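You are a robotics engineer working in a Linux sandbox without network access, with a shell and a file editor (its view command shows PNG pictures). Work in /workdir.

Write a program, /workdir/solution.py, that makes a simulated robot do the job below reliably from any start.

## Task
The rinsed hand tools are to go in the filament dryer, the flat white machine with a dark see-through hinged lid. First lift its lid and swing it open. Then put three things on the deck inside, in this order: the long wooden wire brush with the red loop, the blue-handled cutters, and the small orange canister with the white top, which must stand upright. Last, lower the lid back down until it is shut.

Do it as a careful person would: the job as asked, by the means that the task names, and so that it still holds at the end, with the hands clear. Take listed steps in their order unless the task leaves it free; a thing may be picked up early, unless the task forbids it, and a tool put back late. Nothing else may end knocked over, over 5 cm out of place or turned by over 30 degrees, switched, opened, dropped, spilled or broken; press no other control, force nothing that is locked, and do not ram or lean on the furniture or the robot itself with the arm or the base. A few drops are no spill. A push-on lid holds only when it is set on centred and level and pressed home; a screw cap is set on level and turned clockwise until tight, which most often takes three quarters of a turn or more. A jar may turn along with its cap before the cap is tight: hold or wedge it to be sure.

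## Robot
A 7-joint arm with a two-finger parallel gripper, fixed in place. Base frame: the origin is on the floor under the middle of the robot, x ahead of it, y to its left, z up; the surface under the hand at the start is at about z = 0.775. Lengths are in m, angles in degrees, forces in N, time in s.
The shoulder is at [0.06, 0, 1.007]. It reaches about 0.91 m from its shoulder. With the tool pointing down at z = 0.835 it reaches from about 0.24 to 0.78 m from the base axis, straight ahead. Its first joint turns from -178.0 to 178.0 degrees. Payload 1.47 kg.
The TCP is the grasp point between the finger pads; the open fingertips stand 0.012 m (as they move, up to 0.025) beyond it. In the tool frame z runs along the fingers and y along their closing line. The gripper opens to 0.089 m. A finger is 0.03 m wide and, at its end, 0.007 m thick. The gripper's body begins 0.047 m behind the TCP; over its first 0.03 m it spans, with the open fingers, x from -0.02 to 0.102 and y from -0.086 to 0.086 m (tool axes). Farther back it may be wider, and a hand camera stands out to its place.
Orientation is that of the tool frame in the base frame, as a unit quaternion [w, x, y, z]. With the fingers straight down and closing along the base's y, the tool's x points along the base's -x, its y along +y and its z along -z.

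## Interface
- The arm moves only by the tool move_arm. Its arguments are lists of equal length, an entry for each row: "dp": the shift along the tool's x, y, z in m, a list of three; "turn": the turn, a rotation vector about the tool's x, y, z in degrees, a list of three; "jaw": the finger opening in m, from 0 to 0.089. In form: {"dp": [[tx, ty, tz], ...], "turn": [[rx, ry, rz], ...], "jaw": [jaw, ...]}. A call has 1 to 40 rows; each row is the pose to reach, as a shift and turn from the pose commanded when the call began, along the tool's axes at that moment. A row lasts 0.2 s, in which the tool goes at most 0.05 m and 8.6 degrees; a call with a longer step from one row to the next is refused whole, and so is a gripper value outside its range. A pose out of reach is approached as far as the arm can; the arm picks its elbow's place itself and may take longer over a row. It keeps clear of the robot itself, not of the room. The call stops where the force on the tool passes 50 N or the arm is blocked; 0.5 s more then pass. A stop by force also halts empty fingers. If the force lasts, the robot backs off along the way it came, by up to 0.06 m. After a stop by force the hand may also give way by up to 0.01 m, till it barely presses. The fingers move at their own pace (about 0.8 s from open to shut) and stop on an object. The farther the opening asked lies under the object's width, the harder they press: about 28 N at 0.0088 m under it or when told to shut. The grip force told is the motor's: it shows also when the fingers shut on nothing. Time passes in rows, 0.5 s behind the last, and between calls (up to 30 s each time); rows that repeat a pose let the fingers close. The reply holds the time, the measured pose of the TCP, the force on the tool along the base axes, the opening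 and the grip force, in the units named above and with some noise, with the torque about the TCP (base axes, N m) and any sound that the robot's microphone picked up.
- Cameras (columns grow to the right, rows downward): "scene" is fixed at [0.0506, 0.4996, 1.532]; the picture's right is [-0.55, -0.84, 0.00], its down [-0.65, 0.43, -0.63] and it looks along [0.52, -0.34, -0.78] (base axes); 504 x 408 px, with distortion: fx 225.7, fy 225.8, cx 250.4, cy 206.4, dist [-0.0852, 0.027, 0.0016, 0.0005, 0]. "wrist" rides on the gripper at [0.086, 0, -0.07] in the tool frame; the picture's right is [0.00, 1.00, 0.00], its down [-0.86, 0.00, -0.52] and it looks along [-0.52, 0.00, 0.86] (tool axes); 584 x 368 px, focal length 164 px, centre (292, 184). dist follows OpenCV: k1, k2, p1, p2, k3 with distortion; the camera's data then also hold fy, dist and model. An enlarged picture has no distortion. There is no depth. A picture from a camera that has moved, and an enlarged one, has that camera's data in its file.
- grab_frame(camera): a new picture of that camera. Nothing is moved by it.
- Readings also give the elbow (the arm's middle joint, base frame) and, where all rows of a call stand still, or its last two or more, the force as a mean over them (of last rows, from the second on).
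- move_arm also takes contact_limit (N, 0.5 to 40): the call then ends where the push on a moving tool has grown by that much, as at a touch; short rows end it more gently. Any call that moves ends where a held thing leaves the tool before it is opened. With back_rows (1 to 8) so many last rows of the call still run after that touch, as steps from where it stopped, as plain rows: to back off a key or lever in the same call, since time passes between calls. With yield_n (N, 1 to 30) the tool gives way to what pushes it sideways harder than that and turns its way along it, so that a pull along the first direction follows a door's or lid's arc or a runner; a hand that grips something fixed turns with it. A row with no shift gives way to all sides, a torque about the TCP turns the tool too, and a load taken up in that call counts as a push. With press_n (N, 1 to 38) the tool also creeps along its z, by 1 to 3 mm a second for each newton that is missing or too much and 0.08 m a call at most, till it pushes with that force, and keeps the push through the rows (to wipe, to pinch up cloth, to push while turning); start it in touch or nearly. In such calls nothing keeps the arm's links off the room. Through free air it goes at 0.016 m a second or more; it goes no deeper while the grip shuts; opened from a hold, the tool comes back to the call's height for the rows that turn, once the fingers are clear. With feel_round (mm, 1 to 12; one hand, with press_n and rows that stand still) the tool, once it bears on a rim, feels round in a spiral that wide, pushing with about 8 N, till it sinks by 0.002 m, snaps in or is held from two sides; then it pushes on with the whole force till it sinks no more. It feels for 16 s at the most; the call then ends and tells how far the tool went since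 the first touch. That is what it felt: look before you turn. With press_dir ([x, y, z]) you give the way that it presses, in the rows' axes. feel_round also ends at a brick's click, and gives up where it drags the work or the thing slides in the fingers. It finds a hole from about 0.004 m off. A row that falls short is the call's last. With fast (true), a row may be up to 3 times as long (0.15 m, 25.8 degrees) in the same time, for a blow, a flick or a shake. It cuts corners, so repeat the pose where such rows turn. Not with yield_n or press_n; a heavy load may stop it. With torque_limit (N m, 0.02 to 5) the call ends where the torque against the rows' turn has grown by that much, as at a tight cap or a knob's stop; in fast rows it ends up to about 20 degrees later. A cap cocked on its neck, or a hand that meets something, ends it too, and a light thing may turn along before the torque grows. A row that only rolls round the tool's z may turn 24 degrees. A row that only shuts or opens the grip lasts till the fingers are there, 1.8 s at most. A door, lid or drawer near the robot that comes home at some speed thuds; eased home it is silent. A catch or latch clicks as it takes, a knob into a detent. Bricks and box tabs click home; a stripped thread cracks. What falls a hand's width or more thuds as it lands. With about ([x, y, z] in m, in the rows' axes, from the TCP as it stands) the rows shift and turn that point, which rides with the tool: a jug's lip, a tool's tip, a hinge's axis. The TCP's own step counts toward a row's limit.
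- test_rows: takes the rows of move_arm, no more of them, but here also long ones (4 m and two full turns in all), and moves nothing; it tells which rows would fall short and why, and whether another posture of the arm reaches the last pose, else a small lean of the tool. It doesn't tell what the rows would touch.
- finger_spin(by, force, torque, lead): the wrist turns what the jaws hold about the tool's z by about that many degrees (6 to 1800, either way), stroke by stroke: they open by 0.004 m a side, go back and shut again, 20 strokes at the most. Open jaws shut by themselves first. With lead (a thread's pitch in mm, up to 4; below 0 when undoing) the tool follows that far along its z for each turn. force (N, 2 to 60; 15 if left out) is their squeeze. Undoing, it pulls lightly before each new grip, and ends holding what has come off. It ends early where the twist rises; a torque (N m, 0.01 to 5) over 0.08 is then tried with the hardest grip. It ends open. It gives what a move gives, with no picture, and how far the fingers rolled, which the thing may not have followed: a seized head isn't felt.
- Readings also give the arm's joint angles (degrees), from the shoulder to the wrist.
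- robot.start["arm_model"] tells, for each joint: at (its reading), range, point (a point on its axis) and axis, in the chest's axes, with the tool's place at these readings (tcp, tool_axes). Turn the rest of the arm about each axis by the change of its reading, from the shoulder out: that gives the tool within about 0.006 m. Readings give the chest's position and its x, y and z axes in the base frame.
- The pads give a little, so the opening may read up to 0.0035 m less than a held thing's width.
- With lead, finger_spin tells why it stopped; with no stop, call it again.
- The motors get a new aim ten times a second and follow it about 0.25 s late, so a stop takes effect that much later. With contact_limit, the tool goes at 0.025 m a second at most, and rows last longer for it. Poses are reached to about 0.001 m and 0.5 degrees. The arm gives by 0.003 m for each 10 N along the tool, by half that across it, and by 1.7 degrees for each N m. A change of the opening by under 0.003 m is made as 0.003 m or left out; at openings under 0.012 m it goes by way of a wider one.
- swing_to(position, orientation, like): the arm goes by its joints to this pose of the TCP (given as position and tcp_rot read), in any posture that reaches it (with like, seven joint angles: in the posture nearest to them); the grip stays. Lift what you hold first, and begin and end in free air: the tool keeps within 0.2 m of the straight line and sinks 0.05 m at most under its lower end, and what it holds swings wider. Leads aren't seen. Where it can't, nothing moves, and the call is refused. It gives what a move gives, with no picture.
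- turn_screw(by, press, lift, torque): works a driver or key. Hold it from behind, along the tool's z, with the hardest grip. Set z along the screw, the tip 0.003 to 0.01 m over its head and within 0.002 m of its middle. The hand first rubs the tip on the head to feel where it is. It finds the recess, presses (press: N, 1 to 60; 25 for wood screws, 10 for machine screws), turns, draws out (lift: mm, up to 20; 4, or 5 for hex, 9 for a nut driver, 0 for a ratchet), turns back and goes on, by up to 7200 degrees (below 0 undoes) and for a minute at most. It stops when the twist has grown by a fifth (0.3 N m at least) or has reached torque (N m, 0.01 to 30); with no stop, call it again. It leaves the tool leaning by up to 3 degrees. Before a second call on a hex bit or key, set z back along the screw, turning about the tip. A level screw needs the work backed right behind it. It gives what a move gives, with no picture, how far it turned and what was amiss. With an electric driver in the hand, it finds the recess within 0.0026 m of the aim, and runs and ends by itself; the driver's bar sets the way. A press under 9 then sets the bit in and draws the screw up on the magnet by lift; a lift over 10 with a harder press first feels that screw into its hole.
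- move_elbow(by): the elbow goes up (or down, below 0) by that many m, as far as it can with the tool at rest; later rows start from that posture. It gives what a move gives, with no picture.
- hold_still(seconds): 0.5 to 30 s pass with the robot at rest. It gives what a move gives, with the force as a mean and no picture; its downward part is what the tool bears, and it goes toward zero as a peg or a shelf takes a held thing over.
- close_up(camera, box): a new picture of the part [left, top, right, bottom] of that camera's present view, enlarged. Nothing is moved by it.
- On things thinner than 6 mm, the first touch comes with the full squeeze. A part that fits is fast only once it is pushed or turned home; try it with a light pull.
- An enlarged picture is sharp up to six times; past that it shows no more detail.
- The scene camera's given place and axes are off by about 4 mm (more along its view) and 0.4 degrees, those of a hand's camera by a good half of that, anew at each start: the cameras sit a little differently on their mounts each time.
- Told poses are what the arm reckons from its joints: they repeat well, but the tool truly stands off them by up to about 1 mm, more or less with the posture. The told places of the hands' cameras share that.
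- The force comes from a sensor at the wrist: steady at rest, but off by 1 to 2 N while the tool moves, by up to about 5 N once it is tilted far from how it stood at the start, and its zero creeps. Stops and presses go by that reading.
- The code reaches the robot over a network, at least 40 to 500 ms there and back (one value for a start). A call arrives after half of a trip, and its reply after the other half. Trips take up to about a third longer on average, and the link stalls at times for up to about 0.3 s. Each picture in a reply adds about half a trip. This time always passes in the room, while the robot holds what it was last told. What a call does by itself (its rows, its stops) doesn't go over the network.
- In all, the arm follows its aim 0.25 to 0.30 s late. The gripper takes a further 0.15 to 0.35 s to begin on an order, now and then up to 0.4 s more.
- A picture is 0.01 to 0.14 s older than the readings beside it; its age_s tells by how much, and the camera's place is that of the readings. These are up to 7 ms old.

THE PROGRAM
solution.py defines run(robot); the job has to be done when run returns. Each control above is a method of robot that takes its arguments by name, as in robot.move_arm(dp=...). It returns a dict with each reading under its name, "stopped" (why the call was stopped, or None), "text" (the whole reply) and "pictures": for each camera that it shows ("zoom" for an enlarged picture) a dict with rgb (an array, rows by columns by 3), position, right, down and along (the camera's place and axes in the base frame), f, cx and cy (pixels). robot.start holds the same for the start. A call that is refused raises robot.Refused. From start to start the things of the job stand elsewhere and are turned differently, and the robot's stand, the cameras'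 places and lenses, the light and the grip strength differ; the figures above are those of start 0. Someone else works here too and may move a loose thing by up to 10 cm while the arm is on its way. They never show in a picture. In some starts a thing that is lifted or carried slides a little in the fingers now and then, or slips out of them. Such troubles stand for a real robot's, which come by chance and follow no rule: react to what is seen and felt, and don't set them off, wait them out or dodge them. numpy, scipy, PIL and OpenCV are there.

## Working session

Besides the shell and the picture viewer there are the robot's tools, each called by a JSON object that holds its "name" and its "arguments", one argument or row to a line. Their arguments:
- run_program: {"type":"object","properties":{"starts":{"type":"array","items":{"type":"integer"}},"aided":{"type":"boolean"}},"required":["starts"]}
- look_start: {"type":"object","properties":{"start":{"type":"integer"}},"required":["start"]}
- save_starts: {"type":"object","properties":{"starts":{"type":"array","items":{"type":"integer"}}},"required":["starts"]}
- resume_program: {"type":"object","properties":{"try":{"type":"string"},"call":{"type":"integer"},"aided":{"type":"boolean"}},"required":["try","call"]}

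Start 0 reads:
clock: 0.0
position: [0.224, 0.2292, 1.298]
tcp_rot: [0.0, 0.0, 1.0, 0.0]
wrist_force: [0.0, 0.0, 0.0]
ft_torque: [0.0, 0.0, 0.0]
gripper_width: 0.0888
finger_force: 0.1
joint angles: [54.1, -19.2, 0.2, 78.0, 0.1, 121.3, -125.7]
elbow: [0.0319, -0.0378, 1.3011]
chest position: [0.0001, 0.0001, 1.0071]
chest axes: [[1.0, -0.0002, 0.0], [0.0002, 1.0, 0.0], [0.0, 0.0, 1.0]]
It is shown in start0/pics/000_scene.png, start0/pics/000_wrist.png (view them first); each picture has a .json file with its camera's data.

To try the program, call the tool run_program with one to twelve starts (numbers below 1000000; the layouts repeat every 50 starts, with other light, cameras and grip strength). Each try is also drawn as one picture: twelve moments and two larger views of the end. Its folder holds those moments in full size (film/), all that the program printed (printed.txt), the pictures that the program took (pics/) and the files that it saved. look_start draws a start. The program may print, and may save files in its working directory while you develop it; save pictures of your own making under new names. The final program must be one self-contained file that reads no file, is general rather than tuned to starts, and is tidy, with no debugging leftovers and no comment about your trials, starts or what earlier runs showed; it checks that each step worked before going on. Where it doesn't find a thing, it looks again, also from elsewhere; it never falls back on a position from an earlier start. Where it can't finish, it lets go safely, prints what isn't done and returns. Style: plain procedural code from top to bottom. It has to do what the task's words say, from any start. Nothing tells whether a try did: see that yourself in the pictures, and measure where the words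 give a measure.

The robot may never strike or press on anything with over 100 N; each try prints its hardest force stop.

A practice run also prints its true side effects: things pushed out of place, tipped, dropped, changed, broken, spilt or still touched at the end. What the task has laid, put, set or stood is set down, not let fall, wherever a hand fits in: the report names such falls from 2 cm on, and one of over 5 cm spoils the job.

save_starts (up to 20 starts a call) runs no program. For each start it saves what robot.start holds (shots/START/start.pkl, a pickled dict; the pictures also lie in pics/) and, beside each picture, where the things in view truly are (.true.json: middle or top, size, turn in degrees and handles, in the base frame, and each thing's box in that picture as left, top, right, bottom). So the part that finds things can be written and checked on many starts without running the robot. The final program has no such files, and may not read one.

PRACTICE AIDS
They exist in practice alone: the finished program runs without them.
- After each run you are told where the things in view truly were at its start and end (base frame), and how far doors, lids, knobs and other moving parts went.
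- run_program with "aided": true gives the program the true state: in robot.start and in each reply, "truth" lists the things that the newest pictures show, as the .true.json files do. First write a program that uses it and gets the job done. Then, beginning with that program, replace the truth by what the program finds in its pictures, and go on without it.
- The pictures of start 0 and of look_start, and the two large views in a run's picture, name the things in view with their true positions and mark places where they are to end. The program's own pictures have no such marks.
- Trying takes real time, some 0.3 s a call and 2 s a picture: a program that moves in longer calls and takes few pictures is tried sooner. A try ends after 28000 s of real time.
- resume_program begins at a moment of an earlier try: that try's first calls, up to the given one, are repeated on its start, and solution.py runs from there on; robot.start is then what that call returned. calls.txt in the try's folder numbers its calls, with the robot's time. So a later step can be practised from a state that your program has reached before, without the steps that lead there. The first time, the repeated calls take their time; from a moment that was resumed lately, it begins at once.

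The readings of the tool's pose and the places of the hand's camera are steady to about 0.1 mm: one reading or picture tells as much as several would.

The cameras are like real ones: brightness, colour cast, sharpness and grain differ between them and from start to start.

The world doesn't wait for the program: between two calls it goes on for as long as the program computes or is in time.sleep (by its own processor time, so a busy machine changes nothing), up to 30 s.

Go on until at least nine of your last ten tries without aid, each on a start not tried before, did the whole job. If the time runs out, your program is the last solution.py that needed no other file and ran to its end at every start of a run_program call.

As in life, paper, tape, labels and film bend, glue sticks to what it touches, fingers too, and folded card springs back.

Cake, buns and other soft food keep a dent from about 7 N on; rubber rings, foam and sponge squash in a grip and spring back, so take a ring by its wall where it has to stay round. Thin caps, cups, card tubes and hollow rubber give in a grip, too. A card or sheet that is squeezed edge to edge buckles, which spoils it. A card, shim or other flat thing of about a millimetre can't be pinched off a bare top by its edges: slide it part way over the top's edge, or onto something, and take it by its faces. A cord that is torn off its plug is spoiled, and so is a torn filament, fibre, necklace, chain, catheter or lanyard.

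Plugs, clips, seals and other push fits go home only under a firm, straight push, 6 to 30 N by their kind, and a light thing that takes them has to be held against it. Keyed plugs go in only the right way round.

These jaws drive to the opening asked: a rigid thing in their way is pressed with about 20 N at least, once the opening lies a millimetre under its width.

```bash
cd /workdir; ls -laR . | head -50; cat start0/pics/*.json; nproc; free -g; python3 -V; pip list 2>/dev/null
```

```text
.:
total 16
drwxr-xr-x  4 agent agent 4096 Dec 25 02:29 .
drwxr-xr-x 22 root  root  4096 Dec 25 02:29 ..
drwxr-xr-x  2 agent agent 4096 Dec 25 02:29 pics
drwxr-xr-x  3 agent agent 4096 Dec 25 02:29 start0

./pics:
total 8
drwxr-xr-x 2 agent agent 4096 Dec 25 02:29 .
drwxr-xr-x 4 agent agent 4096 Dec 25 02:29 ..

./start0:
total 12
drwxr-xr-x 3 agent agent 4096 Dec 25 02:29 .
drwxr-xr-x 4 agent agent 4096 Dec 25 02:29 ..
drwxr-xr-x 2 agent agent 4096 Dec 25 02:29 pics

./start0/pics:
total 692
drwxr-xr-x 2 agent agent   4096 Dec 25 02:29 .
drwxr-xr-x 3 agent agent   4096 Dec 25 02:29 ..
-rw-r--r-- 1 agent agent    272 Jan  1  1970 000_scene.json
-rw-r--r-- 1 agent agent 320060 Jan  1  1970 000_scene.png
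-rw-r--r-- 1 agent agent    196 Jan  1  1970 000_wrist.json
-rw-r--r-- 1 agent agent 367814 Jan  1  1970 000_wrist.png
{"position": [0.0506, 0.4996, 1.532], "right": [-0.548, -0.8365, 0.0], "down": [-0.6526, 0.4276, -0.6255], "along": [0.5232, -0.3428, -0.7802], "f": 225.7, "cx": 250.4, "cy": 206.4, "fy": 225.8, "dist": [-0.0852, 0.027, 0.0016, 0.0005, 0], "model": "radial", "age_s": 0.1}{"position": [0.1379, 0.2287, 1.369], "right": [-0.0003, 1.0, -0.0019], "down": [0.8563, 0.0012, 0.5164], "along": [0.5164, -0.0015, -0.8563], "f": 164.0, "cx": 292.0, "cy": 184.0, "age_s": 0.119}2
               total        used        free      shared  buff/cache   available
Mem:               3           0           3           0           0           3
Swap:              0           0           0
Python 3.13.15
```

View /workdir/start0/pics/000_scene.png

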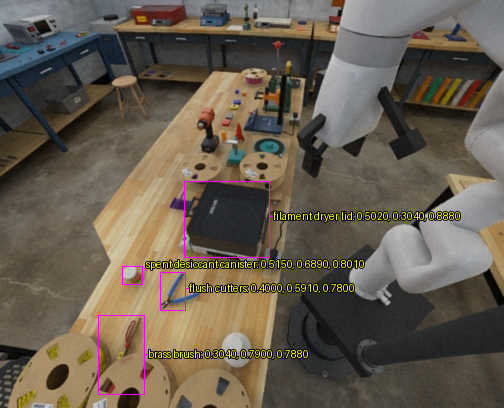

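View /workdir/start0/pics/000_wrist.png

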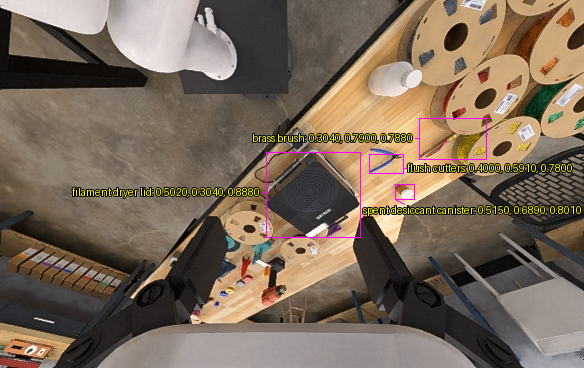

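{"name": "save_starts", "arguments": {
  "starts": [0,1,2,3,4,5,6,7,8,9,10,11,12,13,14,15,16,17,18,19]
}}

```text
shots/0: start.pkl, pics/000_scene.true.json, pics/000_wrist.true.json
shots/1: start.pkl, pics/000_scene.true.json, pics/000_wrist.true.json
shots/2: start.pkl, pics/000_scene.true.json, pics/000_wrist.true.json
shots/3: start.pkl, pics/000_scene.true.json, pics/000_wrist.true.json
shots/4: start.pkl, pics/000_scene.true.json, pics/000_wrist.true.json
shots/5: start.pkl, pics/000_scene.true.json, pics/000_wrist.true.json
shots/6: start.pkl, pics/000_scene.true.json, pics/000_wrist.true.json
shots/7: start.pkl, pics/000_scene.true.json, pics/000_wrist.true.json
shots/8: start.pkl, pics/000_scene.true.json, pics/000_wrist.true.json
shots/9: start.pkl, pics/000_scene.true.json, pics/000_wrist.true.json
shots/10: start.pkl, pics/000_scene.true.json, pics/000_wrist.true.json
shots/11: start.pkl, pics/000_scene.true.json, pics/000_wrist.true.json
shots/12: start.pkl, pics/000_scene.true.json, pics/000_wrist.true.json
shots/13: start.pkl, pics/000_scene.true.json, pics/000_wrist.true.json
shots/14: start.pkl, pics/000_scene.true.json, pics/000_wrist.true.json
shots/15: start.pkl, pics/000_scene.true.json, pics/000_wrist.true.json
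shots/16: start.pkl, pics/000_scene.true.json, pics/000_wrist.true.json
shots/17: start.pkl, pics/000_scene.true.json, pics/000_wrist.true.json
shots/18: start.pkl, pics/000_scene.true.json, pics/000_wrist.true.json
shots/19: start.pkl, pics/000_scene.true.json, pics/000_wrist.true.json
```

{"name": "look_start", "arguments": {
  "start": 1
}}

```text
clock: 0.0
position: [0.0327, 0.319, 1.274]
tcp_rot: [0.0, 0.001, 1.0, 0.0]
wrist_force: [0.0, 0.0, 0.0]
ft_torque: [0.0, 0.0, 0.0]
gripper_width: 0.0888
finger_force: 0.1
joint angles: [96.1, -16.2, -0.8, 80.7, -0.2, 115.5, -84.7]
elbow: [0.064, -0.0311, 1.3029]
chest position: [0.0001, 0.0, 1.0069]
chest axes: [[1.0, -0.0002, 0.0], [0.0002, 1.0, 0.0], [0.0, 0.0, 1.0]]
pictures: runs/002_start1/pics/000_scene.png, runs/002_start1/pics/000_wrist.png
```

```bash
cd /workdir; ls -R shots/0 runs; cat shots/0/pics/000_scene.true.json; echo; cat shots/0/pics/000_wrist.true.json; echo; python3 -c "
import pickle
s=pickle.load(open('shots/0/start.pkl','rb'))
for k,v in s.items():
    if k=='pictures':
        for c,p in v.items():
            print(c,{a:(b if a!='rgb' else b.shape) for a,b in p.items()})
    else: print(k,v)
"; python3 -c "
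import cv2,scipy,numpy,PIL;print(cv2.__version__,scipy.__version__,numpy.__version__,PIL.__version__)
import matplotlib"; python3 -c "import sklearn"; python3 -c "import torch"; which gcc g++
```

```text
runs:
002_start1

runs/002_start1:
pics

runs/002_start1/pics:
000_scene.json
000_scene.png
000_wrist.json
000_wrist.png

shots/0:
pics
start.pkl

shots/0/pics:
000_scene.json
000_scene.png
000_scene.true.json
000_wrist.json
000_wrist.png
000_wrist.true.json
{"time_s": 0.0, "things": [{"name": "filament dryer lid", "centre": [0.502, 0.304, 0.888], "handles": [[0.607, 0.409, 0.887]], "moves": "turns", "axis": [0.71, -0.71, 0.0], "pivot": [0.406, 0.208, 0.827], "now": -0.0, "shut_open": [0.0, 100.0], "box": [184, 181, 269, 257]}, {"name": "brass brush", "centre": [0.304, 0.79, 0.788], "size": [0.041, 0.208, 0.022], "yaw": 45.0, "tilt": 5, "foot_top_z": [0.774, 0.802], "box": [98, 315, 144, 394]}, {"name": "flush cutters", "centre": [0.4, 0.591, 0.78], "size": [0.061, 0.122, 0.01], "yaw": 11.0, "tilt": 0, "foot_top_z": [0.775, 0.785], "box": [160, 272, 185, 310]}, {"name": "spent desiccant canister", "centre": [0.515, 0.689, 0.801], "size": [0.045, 0.045, 0.052], "yaw": 133.0, "tilt": 0, "foot_top_z": [0.775, 0.827], "box": [122, 266, 142, 284]}]}
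{"time_s": 0.0, "things": [{"name": "filament dryer lid", "centre": [0.502, 0.304, 0.888], "handles": [[0.607, 0.409, 0.887]], "moves": "turns", "axis": [0.71, -0.71, 0.0], "pivot": [0.406, 0.208, 0.827], "now": -0.0, "shut_open": [0.0, 100.0], "box": [266, 152, 360, 237]}, {"name": "brass brush", "centre": [0.304, 0.79, 0.788], "size": [0.041, 0.208, 0.022], "yaw": 45.0, "tilt": 5, "foot_top_z": [0.774, 0.802], "box": [419, 118, 486, 159]}, {"name": "flush cutters", "centre": [0.4, 0.591, 0.78], "size": [0.061, 0.122, 0.01], "yaw": 11.0, "tilt": 0, "foot_top_z": [0.775, 0.785], "box": [369, 154, 403, 173]}, {"name": "spent desiccant canister", "centre": [0.515, 0.689, 0.801], "size": [0.045, 0.045, 0.052], "yaw": 133.0, "tilt": 0, "foot_top_z": [0.775, 0.827], "box": [395, 184, 414, 199]}]}
stopped None
text clock: 0.0
position: [0.224, 0.2292, 1.298]
tcp_rot: [0.0, 0.0, 1.0, 0.0]
wrist_force: [0.0, 0.0, 0.0]
ft_torque: [0.0, 0.0, 0.0]
gripper_width: 0.0888
finger_force: 0.1
joint angles: [54.1, -19.2, 0.2, 78.0, 0.1, 121.3, -125.7]
elbow: [0.0319, -0.0378, 1.3011]
chest position: [0.0001, 0.0001, 1.0071]
chest axes: [[1.0, -0.0002, 0.0], [0.0002, 1.0, 0.0], [0.0, 0.0, 1.0]]
clock 0.0
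position [0.224, 0.2292, 1.298]
tcp_rot [0.0, 0.0, 1.0, 0.0]
wrist_force [0.0, 0.0, 0.0]
ft_torque [0.0, 0.0, 0.0]
gripper_width 0.0888
finger_force 0.1
joint angles [54.1, -19.2, 0.2, 78.0, 0.1, 121.3, -125.7]
elbow [0.0319, -0.0378, 1.3011]
chest position [0.0001, 0.0001, 1.0071]
chest axes [[1.0, -0.0002, 0.0], [0.0002, 1.0, 0.0], [0.0, 0.0, 1.0]]
scene {'position': array([0.0506, 0.4996, 1.532 ]), 'right': array([-0.548 , -0.8365,  0.    ]), 'down': array([-0.6526,  0.4276, -0.6255]), 'along': array([ 0.5232, -0.3428, -0.7802]), 'f': 225.7, 'cx': 250.4, 'cy': 206.4, 'fy': 225.8, 'dist': array([-0.0852,  0.027 ,  0.0016,  0.0005,  0.    ]), 'model': 'radial', 'age_s': 0.1, 'rgb': (408, 504, 3)}
wrist {'position': array([0.1379, 0.2287, 1.369 ]), 'right': array([-3.0e-04,  1.0e+00, -1.9e-03]), 'down': array([0.8563, 0.0012, 0.5164]), 'along': array([ 0.5164, -0.0015, -0.8563]), 'f': 164.0, 'cx': 292.0, 'cy': 184.0, 'age_s': 0.119, 'rgb': (368, 584, 3)}
arm_model {'at': [54.11, -19.22, 0.21, 78.0, 0.1, 121.25, -125.67], 'range': [[-175.0, 175.0], [-116.0, 118.0], [-175.0, 175.0], [-3.0, 181.0], [-175.0, 175.0], [-95.0, 178.0], [-175.0, 175.0]], 'point': [[0.06, 0.0, 0.0], [0.06, 0.0, 0.0], [0.0034, -0.0781, 0.2767], [0.0324, -0.0379, 0.2939], [0.1796, 0.1675, 0.5378], [0.1796, 0.1675, 0.5378], [0.2238, 0.2293, 0.4407]], 'axis': [[0.0, 0.0, 1.0], [-0.8101, 0.5863, 0.0], [-0.193, -0.2667, 0.9443], [-0.8121, 0.5835, -0.0012], [0.4985, 0.6948, 0.5184], [-0.8126, 0.5828, 0.0003], [-0.0006, -0.0002, -1.0]], 'slides': [False, False, False, False, False, False, False], 'tcp': [0.2237, 0.2292, 0.2909], 'tool_axes': [[-1.0, -0.0003, 0.0006], [-0.0003, 1.0, -0.0002], [-0.0006, -0.0002, -1.0]]}
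4.12.0 1.16.1 2.3.5 12.3.0Traceback (most recent call last):
  File "<string>", line 3, in <module>
    import matplotlib
ModuleNotFoundError: No module named 'matplotlib'
Traceback (most recent call last):
  File "<string>", line 1, in <module>
    import sklearn
ModuleNotFoundError: No module named 'sklearn'
Traceback (most recent call last):
  File "<string>", line 1, in <module>
    import torch
ModuleNotFoundError: No module named 'torch'
which: no gcc in (/usr/local/sbin:/usr/local/bin:/usr/sbin:/usr/bin:/sbin:/bin)
which: no g++ in (/usr/local/sbin:/usr/local/bin:/usr/sbin:/usr/bin:/sbin:/bin)
```

View /workdir/runs/002_start1/pics/000_scene.png

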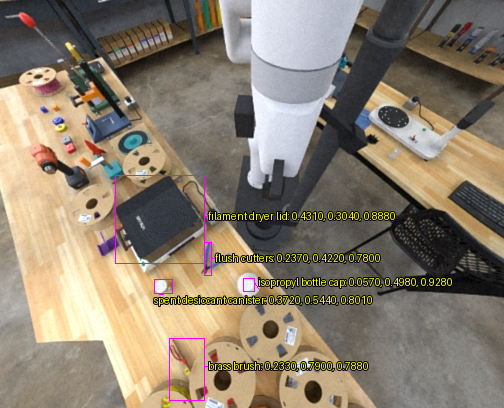

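{"name": "save_starts", "arguments": {
  "starts": [20,21,22,23,24,25,26,27,28,29,30,31,32,33,34,35,36,37,38,39]
}}

```text
shots/20: start.pkl, pics/000_scene.true.json, pics/000_wrist.true.json
shots/21: start.pkl, pics/000_scene.true.json, pics/000_wrist.true.json
shots/22: start.pkl, pics/000_scene.true.json, pics/000_wrist.true.json
shots/23: start.pkl, pics/000_scene.true.json, pics/000_wrist.true.json
shots/24: start.pkl, pics/000_scene.true.json, pics/000_wrist.true.json
shots/25: start.pkl, pics/000_scene.true.json, pics/000_wrist.true.json
shots/26: start.pkl, pics/000_scene.true.json, pics/000_wrist.true.json
shots/27: start.pkl, pics/000_scene.true.json, pics/000_wrist.true.json
shots/28: start.pkl, pics/000_scene.true.json, pics/000_wrist.true.json
shots/29: start.pkl, pics/000_scene.true.json, pics/000_wrist.true.json
shots/30: start.pkl, pics/000_scene.true.json, pics/000_wrist.true.json
shots/31: start.pkl, pics/000_scene.true.json, pics/000_wrist.true.json
shots/32: start.pkl, pics/000_scene.true.json, pics/000_wrist.true.json
shots/33: start.pkl, pics/000_scene.true.json, pics/000_wrist.true.json
shots/34: start.pkl, pics/000_scene.true.json, pics/000_wrist.true.json
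shots/35: start.pkl, pics/000_scene.true.json, pics/000_wrist.true.json
shots/36: start.pkl, pics/000_scene.true.json, pics/000_wrist.true.json
shots/37: start.pkl, pics/000_scene.true.json, pics/000_wrist.true.json
shots/38: start.pkl, pics/000_scene.true.json, pics/000_wrist.true.json
shots/39: start.pkl, pics/000_scene.true.json, pics/000_wrist.true.json
```

```bash
cd /workdir; cat > tab.py <<'E'
import json,pickle,numpy as np
for i in range(40):
    s=pickle.load(open(f'shots/{i}/start.pkl','rb'))
    T={}
    for c in('scene','wrist'):
        for t in json.load(open(f'shots/{i}/pics/000_{c}.true.json'))['things']:
            T.setdefault(t['name'],t); T[t['name']].setdefault('cams',[]).append(c[0])
    print(i,'tcp',s['position'],s['tcp_rot'],'j',s['joint angles'],'chest',s['chest position'],'cam',s['pictures']['scene']['position'],s['pictures']['scene']['f'],s['pictures']['wrist']['f'])
    for n,t in T.items():
        print('    ',n,{k:v for k,v in t.items() if k not in('name','box','moves','now','shut_open')})
E
python3 tab.py | head -120
```

```text
0 tcp [0.224, 0.2292, 1.298] [0.0, 0.0, 1.0, 0.0] j [54.1, -19.2, 0.2, 78.0, 0.1, 121.3, -125.7] chest [0.0001, 0.0001, 1.0071] cam [0.0506 0.4996 1.532 ] 225.7 164.0
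     filament dryer lid {'centre': [0.502, 0.304, 0.888], 'handles': [[0.607, 0.409, 0.887]], 'axis': [0.71, -0.71, 0.0], 'pivot': [0.406, 0.208, 0.827], 'cams': ['s', 'w']}
     brass brush {'centre': [0.304, 0.79, 0.788], 'size': [0.041, 0.208, 0.022], 'yaw': 45.0, 'tilt': 5, 'foot_top_z': [0.774, 0.802], 'cams': ['s', 'w']}
     flush cutters {'centre': [0.4, 0.591, 0.78], 'size': [0.061, 0.122, 0.01], 'yaw': 11.0, 'tilt': 0, 'foot_top_z': [0.775, 0.785], 'cams': ['s', 'w']}
     spent desiccant canister {'centre': [0.515, 0.689, 0.801], 'size': [0.045, 0.045, 0.052], 'yaw': 133.0, 'tilt': 0, 'foot_top_z': [0.775, 0.827], 'cams': ['s', 'w']}
1 tcp [0.0327, 0.319, 1.274] [0.0, 0.001, 1.0, 0.0] j [96.1, -16.2, -0.8, 80.7, -0.2, 115.5, -84.7] chest [0.0001, 0.0, 1.0069] cam [0.0501 0.4995 1.5319] 185.0 164.0
     filament dryer lid {'centre': [0.431, 0.304, 0.888], 'handles': [[0.537, 0.409, 0.887]], 'axis': [0.71, -0.71, 0.0], 'pivot': [0.335, 0.208, 0.827], 'cams': ['s', 'w']}
     brass brush {'centre': [0.233, 0.79, 0.788], 'size': [0.041, 0.208, 0.022], 'yaw': 45.0, 'tilt': 5, 'foot_top_z': [0.774, 0.802], 'cams': ['s', 'w']}
     flush cutters {'centre': [0.237, 0.422, 0.78], 'size': [0.061, 0.122, 0.01], 'yaw': -23.0, 'tilt': 0, 'foot_top_z': [0.775, 0.785], 'cams': ['s', 'w']}
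     spent desiccant canister {'centre': [0.372, 0.544, 0.801], 'size': [0.045, 0.045, 0.052], 'yaw': -168.0, 'tilt': 0, 'foot_top_z': [0.775, 0.827], 'cams': ['s', 'w']}
     isopropyl bottle cap {'centre': [0.057, 0.498, 0.928], 'size': [0.034, 0.034, 0.016], 'yaw': 136.0, 'tilt': 0, 'foot_top_z': [0.92, 0.936], 'cams': ['s', 'w']}
2 tcp [0.398, 0.236, 1.2222] [0.0, 0.0, 1.0, 0.0] j [35.1, -5.1, -0.1, 79.7, 0.0, 105.3, -145.0] chest [-0.0002, -0.0001, 1.007] cam [0.0506 0.4996 1.532 ] 250.4 164.0
     filament dryer lid {'centre': [0.431, 0.304, 0.888], 'handles': [[0.537, 0.409, 0.887]], 'axis': [0.71, -0.71, 0.0], 'pivot': [0.335, 0.208, 0.827], 'cams': ['s', 'w']}
     brass brush {'centre': [0.233, 0.79, 0.788], 'size': [0.041, 0.208, 0.022], 'yaw': 45.0, 'tilt': 5, 'foot_top_z': [0.774, 0.802], 'cams': ['s', 'w']}
     flush cutters {'centre': [0.158, 0.458, 0.78], 'size': [0.061, 0.122, 0.01], 'yaw': 143.0, 'tilt': 0, 'foot_top_z': [0.775, 0.785], 'cams': ['s', 'w']}
     spent desiccant canister {'centre': [0.301, 0.528, 0.801], 'size': [0.045, 0.045, 0.052], 'yaw': 178.0, 'tilt': 0, 'foot_top_z': [0.775, 0.827], 'cams': ['s', 'w']}
     filament dryer plug {'centre': [0.233, 0.247, 0.83], 'size': [0.028, 0.032, 0.026], 'yaw': 39.0, 'tilt': 0, 'foot_top_z': [0.817, 0.843], 'cams': ['s', 'w']}
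     filament dryer {'centre': [0.442, 0.314, 0.808], 'size': [0.25, 0.311, 0.066], 'yaw': 135.0, 'tilt': 0, 'foot_top_z': [0.775, 0.841], 'cams': ['s', 'w']}
     filament dryer cord {'centre': [0.337, 0.143, 0.79], 'corners': [[0.249, 0.229, 0.832], [0.378, 0.079, 0.778], [0.41, 0.113, 0.782], [0.249, 0.229, 0.832]], 'top_z': 0.832, 'cams': ['s', 'w']}
3 tcp [0.3153, 0.0561, 1.3064] [0.0, 0.0, 1.0, 0.0] j [84.0, -31.6, -32.5, 75.9, -21.4, 129.4, -138.4] chest [0.0, -0.0, 1.0069] cam [0.0508 0.4996 1.5321] 202.9 164.0
     filament dryer lid {'centre': [0.537, 0.268, 0.888], 'handles': [[0.643, 0.374, 0.887]], 'axis': [0.71, -0.71, 0.0], 'pivot': [0.441, 0.172, 0.827], 'cams': ['s', 'w']}
     brass brush {'centre': [0.339, 0.755, 0.788], 'size': [0.041, 0.208, 0.022], 'yaw': 45.0, 'tilt': 5, 'foot_top_z': [0.774, 0.802], 'cams': ['s', 'w']}
     flush cutters {'centre': [0.409, 0.442, 0.78], 'size': [0.061, 0.122, 0.01], 'yaw': -153.0, 'tilt': 0, 'foot_top_z': [0.775, 0.785], 'cams': ['s', 'w']}
     spent desiccant canister {'centre': [0.485, 0.609, 0.801], 'size': [0.045, 0.045, 0.052], 'yaw': -38.0, 'tilt': 0, 'foot_top_z': [0.775, 0.827], 'cams': ['s', 'w']}
4 tcp [0.3016, 0.1074, 1.3129] [0.0, 0.0, 1.0, 0.0] j [64.8, -22.5, -22.5, 74.4, -10.5, 126.1, -142.3] chest [0.0002, 0.0001, 1.0071] cam [0.0509 0.4993 1.3725] 272.1 164.0
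     filament dryer lid {'centre': [0.47, -0.19, 0.888], 'handles': [[0.619, -0.19, 0.887]], 'axis': [0.0, -1.0, 0.0], 'pivot': [0.334, -0.19, 0.827], 'cams': ['s', 'w']}
     brass brush {'centre': [0.673, 0.294, 0.788], 'size': [0.041, 0.208, 0.022], 'yaw': 0.0, 'tilt': 5, 'foot_top_z': [0.774, 0.802], 'cams': ['s', 'w']}
     flush cutters {'centre': [0.805, 0.024, 0.78], 'size': [0.061, 0.122, 0.01], 'yaw': 2.0, 'tilt': 0, 'foot_top_z': [0.775, 0.785], 'cams': ['s', 'w']}
     spent desiccant canister {'centre': [0.56, 0.215, 0.801], 'size': [0.045, 0.045, 0.052], 'yaw': -22.0, 'tilt': 0, 'foot_top_z': [0.775, 0.827], 'cams': ['s', 'w']}
     isopropyl bottle cap {'centre': [0.343, 0.212, 0.928], 'size': [0.034, 0.034, 0.016], 'yaw': 91.0, 'tilt': 0, 'foot_top_z': [0.92, 0.936], 'cams': ['s', 'w']}
5 tcp [0.1065, 0.377, 1.2222] [0.0, 0.0, 1.0, 0.001] j [82.1, -11.4, 0.8, 86.3, 0.2, 105.1, -97.1] chest [-0.0001, 0.0001, 1.007] cam [0.2199 0.6494 1.5319] 240.8 164.0
     filament dryer lid {'centre': [0.502, 0.233, 0.888], 'handles': [[0.607, 0.339, 0.887]], 'axis': [0.71, -0.71, 0.0], 'pivot': [0.406, 0.137, 0.827], 'cams': ['s', 'w']}
     brass brush {'centre': [0.304, 0.719, 0.788], 'size': [0.041, 0.208, 0.022], 'yaw': 45.0, 'tilt': 5, 'foot_top_z': [0.774, 0.802], 'cams': ['s', 'w']}
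     flush cutters {'centre': [0.311, 0.48, 0.78], 'size': [0.061, 0.122, 0.01], 'yaw': -40.0, 'tilt': 0, 'foot_top_z': [0.775, 0.785], 'cams': ['s', 'w']}
     spent desiccant canister {'centre': [0.533, 0.537, 0.801], 'size': [0.045, 0.045, 0.052], 'yaw': 158.0, 'tilt': 0, 'foot_top_z': [0.775, 0.827], 'cams': ['s', 'w']}
     isopropyl bottle cap {'centre': [0.128, 0.428, 0.928], 'size': [0.034, 0.034, 0.016], 'yaw': 136.0, 'tilt': 0, 'foot_top_z': [0.92, 0.936], 'cams': ['s', 'w']}
     isopropyl bottle {'centre': [0.128, 0.428, 0.854], 'size': [0.076, 0.076, 0.158], 'yaw': 136.0, 'tilt': 0, 'foot_top_z': [0.775, 0.933], 'cams': ['s', 'w']}
6 tcp [0.1048, 0.3028, 1.3029] [0.0, 0.0, 1.0, 0.0] j [79.1, -14.2, 1.7, 72.5, 0.5, 121.7, -99.0] chest [-0.0002, -0.0001, 1.0069] cam [0.0504 0.4995 1.532 ] 209.9 164.0
     filament dryer lid {'centre': [0.466, 0.268, 0.888], 'handles': [[0.572, 0.374, 0.887]], 'axis': [0.71, -0.71, 0.0], 'pivot': [0.371, 0.172, 0.827], 'cams': ['s', 'w']}
     brass brush {'centre': [0.269, 0.755, 0.788], 'size': [0.041, 0.208, 0.022], 'yaw': 45.0, 'tilt': 5, 'foot_top_z': [0.774, 0.802], 'cams': ['s', 'w']}
     flush cutters {'centre': [0.495, 0.587, 0.78], 'size': [0.061, 0.122, 0.01], 'yaw': 173.0, 'tilt': 0, 'foot_top_z': [0.775, 0.785], 'cams': ['s', 'w']}
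     spent desiccant canister {'centre': [0.286, 0.595, 0.801], 'size': [0.045, 0.045, 0.052], 'yaw': 101.0, 'tilt': 0, 'foot_top_z': [0.775, 0.827], 'cams': ['s', 'w']}
     isopropyl bottle cap {'centre': [0.093, 0.463, 0.928], 'size': [0.034, 0.034, 0.016], 'yaw': 136.0, 'tilt': 0, 'foot_top_z': [0.92, 0.936], 'cams': ['s', 'w']}
7 tcp [0.3201, 0.0117, 1.27] [0.0, -0.001, 1.0, 0.001] j [78.2, -40.3, -31.3, 87.6, -24.4, 125.7, -141.6] chest [-0.0001, 0.0, 1.0069] cam [0.0508 0.6493 1.5324] 265.2 164.0
     filament dryer lid {'centre': [0.47, -0.09, 0.888], 'handles': [[0.619, -0.09, 0.887]], 'axis': [0.0, -1.0, 0.0], 'pivot': [0.334, -0.09, 0.827], 'cams': ['s', 'w']}
     brass brush {'centre': [0.673, 0.394, 0.788], 'size': [0.041, 0.208, 0.022], 'yaw': 0.0, 'tilt': 5, 'foot_top_z': [0.774, 0.802], 'cams': ['s', 'w']}
     flush cutters {'centre': [0.537, 0.175, 0.78], 'size': [0.061, 0.122, 0.01], 'yaw': 74.0, 'tilt': 0, 'foot_top_z': [0.775, 0.785], 'cams': ['s', 'w']}
     spent desiccant canister {'centre': [0.773, 0.115, 0.801], 'size': [0.045, 0.045, 0.052], 'yaw': 74.0, 'tilt': 0, 'foot_top_z': [0.775, 0.827], 'cams': ['s', 'w']}
     filament dryer plug {'centre': [0.29, 0.01, 0.83], 'size': [0.028, 0.032, 0.026], 'yaw': -6.0, 'tilt': 0, 'foot_top_z': [0.817, 0.843], 'cams': ['s', 'w']}
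8 tcp [0.3203, 0.0151, 1.3155] [0.0, 0.001, 1.0, 0.0] j [94.2, -36.4, -34.9, 71.0, -29.4, 136.2, -137.2] chest [-0.0, 0.0, 1.007] cam [0.2201 0.6497 1.3718] 185.0 164.0
     filament dryer lid {'centre': [0.431, 0.304, 0.888], 'handles': [[0.537, 0.409, 0.887]], 'axis': [0.71, -0.71, 0.0], 'pivot': [0.335, 0.208, 0.827], 'cams': ['s', 'w']}
     brass brush {'centre': [0.233, 0.79, 0.788], 'size': [0.041, 0.208, 0.022], 'yaw': 45.0, 'tilt': 5, 'foot_top_z': [0.774, 0.802], 'cams': ['s', 'w']}
     flush cutters {'centre': [0.234, 0.479, 0.78], 'size': [0.061, 0.122, 0.01], 'yaw': 129.0, 'tilt': 0, 'foot_top_z': [0.775, 0.785], 'cams': ['s', 'w']}
     spent desiccant canister {'centre': [0.296, 0.595, 0.801], 'size': [0.045, 0.045, 0.052], 'yaw': -72.0, 'tilt': 0, 'foot_top_z': [0.775, 0.827], 'cams': ['s', 'w']}
9 tcp [0.3544, 0.1658, 1.2222] [-0.001, 0.001, 1.0, 0.001] j [69.6, -22.7, -27.2, 93.0, -10.5, 107.1, -138.8] chest [-0.0, 0.0, 1.0071] cam [0.0508 0.4998 1.5321] 229.6 164.0
     filament dryer lid {'centre': [0.466, 0.268, 0.888], 'handles': [[0.572, 0.374, 0.887]], 'axis': [0.71, -0.71, 0.0], 'pivot': [0.371, 0.172, 0.827], 'cams': ['s', 'w']}
     brass brush {'centre': [0.269, 0.755, 0.788], 'size': [0.041, 0.208, 0.022], 'yaw': 45.0, 'tilt': 5, 'foot_top_z': [0.774, 0.802], 'cams': ['s', 'w']}
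     flush cutters {'centre': [0.299, 0.578, 0.78], 'size': [0.061, 0.122, 0.01], 'yaw': 108.0, 'tilt': 0, 'foot_top_z': [0.775, 0.785], 'cams': ['s', 'w']}
     spent desiccant canister {'centre': [0.553, 0.663, 0.801], 'size': [0.045, 0.045, 0.052], 'yaw': -138.0, 'tilt': 0, 'foot_top_z': [0.775, 0.827], 'cams': ['s', 'w']}
     filament dryer plug {'centre': [0.269, 0.212, 0.83], 'size': [0.028, 0.032, 0.026], 'yaw': 39.0, 'tilt': 0, 'foot_top_z': [0.817, 0.843], 'cams': ['s', 'w']}
     filament dryer cord {'centre': [0.372, 0.108, 0.79], 'corners': [[0.284, 0.193, 0.832], [0.414, 0.043, 0.778], [0.446, 0.077, 0.782], [0.284, 0.193, 0.832]], 'top_z': 0.832, 'cams': ['s', 'w']}
10 tcp [0.2533, -0.1968, 1.274] [0.001, -0.001, 1.0, 0.0] j [-34.8, -24.1, -6.2, 86.8, -2.8, 117.0, 138.2] chest [-0.0, 0.0, 1.0069] cam [0.4003 0.4991 1.3722] 186.9 164.0
     filament dryer lid {'centre': [0.42, -0.24, 0.888], 'handles': [[0.569, -0.24, 0.887]], 'axis': [0.0, -1.0, 0.0], 'pivot': [0.284, -0.24, 0.827], 'cams': ['s', 'w']}
     brass brush {'centre': [0.623, 0.244, 0.788], 'size': [0.041, 0.208, 0.022], 'yaw': 0.0, 'tilt': 5, 'foot_top_z': [0.774, 0.802], 'cams': ['s', 'w']}
     flush cutters {'centre': [0.503, 0.057, 0.78], 'size': [0.061, 0.122, 0.01], 'yaw': 3.0, 'tilt': 0, 'foot_top_z': [0.775, 0.785], 'cams': ['s', 'w']}
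     spent desiccant canister {'centre': [0.773, 0.051, 0.801], 'size': [0.045, 0.045, 0.052], 'yaw': 158.0, 'tilt': 0, 'foot_top_z': [0.775, 0.827], 'cams': ['s', 'w']}
     filament dryer plug {'centre': [0.24, -0.14, 0.83], 'size': [0.028, 0.032, 0.026], 'yaw': -6.0, 'tilt': 0, 'foot_top_z': [0.817, 0.843], 'cams': ['s', 'w']}
11 tcp [0.3201, 0.0086, 1.2796] [0.0, 0.0, 1.0, 0.0] j [81.1, -39.9, -32.1, 84.3, -25.6, 128.0, -141.0] chest [-0.0001, 0.0, 1.007] cam [0.0507 0.6495 1.5321] 221.4 164.0
     filament dryer lid {'centre': [0.466, 0.268, 0.888], 'handles': [[0.572, 0.374, 0.887]], 'axis': [0.71, -0.71, 0.0], 'pivot': [0.371, 0.173, 0.827], 'cams': ['s', 'w']}
     brass brush {'centre': [0.269, 0.755, 0.788], 'size': [0.041, 0.208, 0.022], 'yaw': 45.0, 'tilt': 5, 'foot_top_z': [0.774, 0.802], 'cams': ['s', 'w']}
     flush cutters {'centre': [0.253, 0.534, 0.78], 'size': [0.061, 0.122, 0.01], 'yaw': 169.0, 'tilt': 0, 'foot_top_z': [0.775, 0.785], 'cams': ['s', 'w']}
     spent desiccant canister {'centre': [0.455, 0.544, 0.801], 'size': [0.045, 0.045, 0.052], 'yaw': 55.0, 'tilt': 0, 'foot_top_z': [0.775, 0.827], 'cams': ['s', 'w']}
12 tcp [0.2924, -0.3134, 1.2222] [0.0, 0.0, 1.0, 0.0] j [-53.6, -9.4, 0.1, 84.3, 0.0, 105.1, 126.6] chest [0.0001, 0.0, 1.007] cam [0.0501 0.649  1.5322] 278.1 164.0
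     filament dryer lid {'centre': [0.42, -0.54, 0.888], 'handles': [[0.569, -0.54, 0.887]], 'axis': [0.0, -1.0, 0.0], 'pivot': [0.284, -0.54, 0.827], 'cams': ['s', 'w']}
     brass brush {'centre': [0.623, -0.056, 0.788], 'size': [0.041, 0.208, 0.022], 'yaw': 0.0, 'tilt': 5, 'foot_top_z': [0.774, 0.802], 'cams': ['s', 'w']}
     flush cutters {'centre': [0.286, -0.282, 0.78], 'size': [0.061, 0.122, 0.01], 'yaw': -172.0, 'tilt': 0, 'foot_top_z': [0.775, 0.785], 'cams': ['s', 'w']}
     spent desiccant canister {'centre': [0.795, -0.2, 0.801], 'size': [0.045, 0.045, 0.052], 'yaw': 99.0, 'tilt': 0, 'foot_top_z': [0.775, 0.827], 'cams': ['s', 'w']}
     isopropyl bottle cap {'centre': [0.293, -0.138, 0.928], 'size': [0.034, 0.034, 0.016], 'yaw': 91.0, 'tilt': 0, 'foot_top_z': [0.92, 0.936], 'cams': ['s', 'w']}
     filament dryer plug {'centre': [0.24, -0.44, 0.83], 'size': [0.028, 0.032, 0.026], 'yaw': -6.0, 'tilt': 0, 'foot_top_z': [0.817, 0.843], 'cams': ['s', 'w']}
     isopropyl bottle {'centre': [0.293, -0.138, 0.854], 'size': [0.076, 0.076, 0.158], 'yaw': 91.0, 'tilt': 0, 'foot_top_z': [0.775, 0.933], 'cams': ['s', 'w']}
     flush cutters handle {'centre': [0.334, -0.257, 0.78], 'axis': [0.0, 0.0, 1.0], 'pivot': [0.313, -0.315, 0.775], 'cams': ['s', 'w']}
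13 tcp [0.3191, 0.0247, 1.3272] [-0.001, 0.0, 1.0, -0.001] j [85.8, -29.4, -36.0, 67.3, -24.0, 134.8, -143.9] chest [-0.0001, 0.0001, 1.0069] cam [0.2205 0.499  1.3725] 189.9 164.0
     filament dryer lid {'centre': [0.47, -0.19, 0.888], 'handles': [[0.619, -0.19, 0.887]], 'axis': [0.0, -1.0, 0.0], 'pivot': [0.334, -0.19, 0.827], 'cams': ['s', 'w']}
     brass brush {'centre': [0.673, 0.294, 0.788], 'size': [0.041, 0.208, 0.022], 'yaw': 0.0, 'tilt': 5, 'foot_top_z': [0.774, 0.802], 'cams': ['s', 'w']}
     flush cutters {'centre': [0.452, 0.052, 0.78], 'size': [0.061, 0.122, 0.01], 'yaw': 12.0, 'tilt': 0, 'foot_top_z': [0.775, 0.785], 'cams': ['s', 'w']}
     spent desiccant canister {'centre': [0.819, 0.135, 0.801], 'size': [0.045, 0.045, 0.052], 'yaw': -62.0, 'tilt': 0, 'foot_top_z': [0.775, 0.827], 'cams': ['s', 'w']}
     isopropyl bottle cap {'centre': [0.343, 0.212, 0.928], 'size': [0.034, 0.034, 0.016], 'yaw': 91.0, 'tilt': 0, 'foot_top_z': [0.92, 0.936], 'cams': ['s', 'w']}
14 tcp [0.3888, 0.0432, 1.2529] [0.002, 0.001, 1.0, 0.0] j [100.7, -40.4, -44.3, 82.6, -33.2, 123.8, -135.9] chest [-0.0, -0.0002, 1.007] cam [ 0.3995 -0.4993  1.5321] 208.2 164.0
     filament dryer lid {'centre': [0.502, 0.304, 0.888], 'handles': [[0.607, 0.409, 0.887]], 'axis': [0.71, -0.71, 0.0], 'pivot': [0.406, 0.208, 0.827], 'cams': ['s', 'w']}
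     brass brush {'centre': [0.304, 0.79, 0.788], 'size': [0.041, 0.208, 0.022], 'yaw': 45.0, 'tilt': 5, 'foot_top_z': [0.774, 0.802], 'cams': ['s', 'w']}
     flush cutters {'centre': [0.285, 0.556, 0.78], 'size': [0.061, 0.122, 0.01], 'yaw': -64.0, 'tilt': 0, 'foot_top_z': [0.775, 0.785], 'cams': ['s', 'w']}
     spent desiccant canister {'centre': [0.437, 0.67, 0.801], 'size': [0.045, 0.045, 0.052], 'yaw': -9.0, 'tilt': 0, 'foot_top_z': [0.775, 0.827], 'cams': ['s', 'w']}
15 tcp [0.3786, -0.044, 1.2222] [0.0, 0.001, 1.0, 0.0] j [-102.8, -49.0, 41.1, 91.8, 36.3, 123.2, 129.0] chest [-0.0002, 0.0, 1.0069] cam [ 0.2199 -0.649   1.3723] 273.4 164.0
     filament dryer lid {'centre': [0.502, 0.233, 0.888], 'handles': [[0.607, 0.339, 0.887]], 'axis': [0.71, -0.71, 0.0], 'pivot': [0.406, 0.137, 0.827], 'cams': ['s', 'w']}
     brass brush {'centre': [0.304, 0.719, 0.788], 'size': [0.041, 0.208, 0.022], 'yaw': 45.0, 'tilt': 5, 'foot_top_z': [0.774, 0.802], 'cams': ['s', 'w']}
     flush cutters {'centre': [0.213, 0.299, 0.78], 'size': [0.061, 0.122, 0.01], 'yaw': -47.0, 'tilt': 0, 'foot_top_z': [0.775, 0.785], 'cams': ['s', 'w']}
     spent desiccant canister {'centre': [0.312, 0.517, 0.801], 'size': [0.045, 0.045, 0.052], 'yaw': 107.0, 'tilt': 0, 'foot_top_z': [0.775, 0.827], 'cams': ['s', 'w']}
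     filament dryer cord {'centre': [0.408, 0.073, 0.79], 'corners': [[0.319, 0.158, 0.832], [0.449, 0.008, 0.778], [0.481, 0.042, 0.782], [0.319, 0.158, 0.832]], 'top_z': 0.832, 'cams': ['s', 'w']}
16 tcp [0.3192, 0.2271, 1.2217] [0.0, 0.0, 1.0, 0.0] j [44.6, -18.0, -2.4, 92.4, -0.8, 105.6, -137.9] chest [0.0, -0.0001, 1.007] cam [0.0507 0.4991 1.3725] 262.0 164.0
     filament dryer lid {'centre': [0.47, -0.14, 0.888], 'handles': [[0.619, -0.14, 0.887]], 'axis': [0.0, -1.0, 0.0], 'pivot': [0.334, -0.14, 0.827], 'cams': ['s', 'w']}
     brass brush {'centre': [0.673, 0.344, 0.788], 'size': [0.041, 0.208, 0.022], 'yaw': 0.0, 'tilt': 5, 'foot_top_z': [0.774, 0.802], 'cams': ['s', 'w']}
     flush cutters {'centre': [0.629, 0.135, 0.78], 'size': [0.061, 0.122, 0.01], 'yaw': -15.0, 'tilt': 0, 'foot_top_z': [0.775, 0.785], 'cams': ['s', 'w']}
     spent desiccant canister {'centre': [0.845, 0.079, 0.801], 'size': [0.045, 0.045, 0.052], 'yaw': 128.0, 'tilt': 0, 'foot_top_z': [0.775, 0.827], 'cams': ['s', 'w']}
     isopropyl bottle cap {'centre': [0.343, 0.262, 0.928], 'size': [0.034, 0.034, 0.016], 'yaw': 91.0, 'tilt': 0, 'foot_top_z': [0.92, 0.936], 'cams': ['s', 'w']}
     isopropyl bottle {'centre': [0.343, 0.262, 0.854], 'size': [0.076, 0.076, 0.158], 'yaw': 91.0, 'tilt': 0, 'foot_top_z': [0.775, 0.933], 'cams': ['s', 'w']}
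17 tcp [0.0208, 0.3913, 1.222] [0.0, 0.0, 1.0, 0.0] j [95.2, -8.9, 0.4, 83.7, 0.0, 105.1, -84.3] chest [-0.0001, -0.0001, 1.007] cam [0.0501 0.6495 1.5318] 258.6 164.0
     filament dryer lid {'centre': [0.466, 0.268, 0.888], 'handles': [[0.572, 0.374, 0.887]], 'axis': [0.71, -0.71, 0.0], 'pivot': [0.371, 0.173, 0.827], 'cams': ['s', 'w']}
     brass brush {'centre': [0.269, 0.755, 0.788], 'size': [0.041, 0.208, 0.022], 'yaw': 45.0, 'tilt': 5, 'foot_top_z': [0.774, 0.802], 'cams': ['s', 'w']}
     flush cutters {'centre': [0.42, 0.566, 0.78], 'size': [0.061, 0.122, 0.01], 'yaw': -13.0, 'tilt': 0, 'foot_top_z': [0.775, 0.785], 'cams': ['s', 'w']}
     spent desiccant canister {'centre': [0.22, 0.532, 0.801], 'size': [0.045, 0.045, 0.052], 'yaw': 57.0, 'tilt': 0, 'foot_top_z': [0.775, 0.827], 'cams': ['s', 'w']}
     isopropyl bottle cap {'centre': [0.093, 0.463, 0.928], 'size': [0.034, 0.034, 0.016], 'yaw': 136.0, 'tilt': 0, 'foot_top_z': [0.92, 0.936], 'cams': ['s', 'w']}
     isopropyl bottle {'centre': [0.093, 0.463, 0.854], 'size': [0.076, 0.076, 0.158], 'yaw': 136.0, 'tilt': 0, 'foot_top_z': [0.775, 0.933], 'cams': ['s', 'w']}
18 tcp [0.2299, 0.2811, 1.26] [0.0, 0.0, 1.0, 0.001] j [58.2, -16.7, 0.5, 84.0, 0.2, 112.7, -121.3] chest [0.0, -0.0001, 1.007] cam [0.0507 0.6495 1.5321] 242.6 164.0
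     filament dryer lid {'centre': [0.502, 0.233, 0.888], 'handles': [[0.607, 0.339, 0.887]], 'axis': [0.71, -0.71, 0.0], 'pivot': [0.406, 0.137, 0.827], 'cams': ['s', 'w']}
     brass brush {'centre': [0.304, 0.719, 0.788], 'size': [0.041, 0.208, 0.022], 'yaw': 45.0, 'tilt': 5, 'foot_top_z': [0.774, 0.802], 'cams': ['s', 'w']}
     flush cutters {'centre': [0.269, 0.393, 0.78], 'size': [0.061, 0.122, 0.01], 'yaw': 148.0, 'tilt': 0, 'foot_top_z': [0.775, 0.785], 'cams': ['s', 'w']}
     spent desiccant canister {'centre': [0.372, 0.57, 0.801], 'size': [0.045, 0.045, 0.052], 'yaw': -107.0, 'tilt': 0, 'foot_top_z': [0.775, 0.827], 'cams': ['s', 'w']}
     isopropyl bottle cap {'centre': [0.128, 0.428, 0.928], 'size': [0.034, 0.034, 0.016], 'yaw': 136.0, 'tilt': 0, 'foot_top_z': [0.92, 0.936], 'cams': ['s', 'w']}
     filament dryer plug {'centre': [0.304, 0.177, 0.83], 'size': [0.028, 0.032, 0.026], 'yaw': 39.0, 'tilt': 0, 'foot_top_z': [0.817, 0.843], 'cams': ['s', 'w']}
19 tcp [0.3002, -0.2505, 1.289] [-0.001, 0.0, 1.0, 0.001] j [-16.7, -9.7, -23.4, 70.1, -4.4, 118.8, 138.0] chest [-0.0, -0.0001, 1.007] cam [0.0508 0.4994 1.5322] 220.0 164.0Traceback (most recent call last):
  File "/workdir/tab.py", line 10, in <module>
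    print('    ',n,{k:v for k,v in t.items() if k not in('name','box','moves','now','shut_open')})
    ~~~~~^^^^^^^^^^^^^^^^^^^^^^^^^^^^^^^^^^^^^^^^^^^^^^^^^^^^^^^^^^^^^^^^^^^^^^^^^^^^^^^^^^^^^^^^^
BrokenPipeError: [Errno 32] Broken pipe
```

```bash
cd /workdir; mkdir -p v; cat > mont.py <<'E'
import cv2,numpy as np,sys
def mont(ims,n):
    h=max(i.shape[0] for i in ims);w=max(i.shape[1] for i in ims)
    ims=[cv2.copyMakeBorder(i,0,h-i.shape[0],0,w-i.shape[1],0) for i in ims]
    while len(ims)%n: ims.append(np.zeros_like(ims[0]))
    return np.vstack([np.hstack(ims[k:k+n]) for k in range(0,len(ims),n)])
if __name__=='__main__':
    out=sys.argv[1];n=int(sys.argv[2])
    ims=[]
    for f in sys.argv[3:]:
        im=cv2.imread(f); cv2.putText(im,f[-34:],(3,14),0,0.45,(0,255,255),1); ims.append(im)
    cv2.imwrite(out,mont(ims,n))
E
python3 mont.py v/m1.png 3 shots/{0,1,2,3,4,5,6,7,8}/pics/000_scene.png;python3 mont.py v/m2.png 3 shots/{0,1,2,3,4,5,6,7,8,9,10,11}/pics/000_wrist.png
```

```text
(no output)
```

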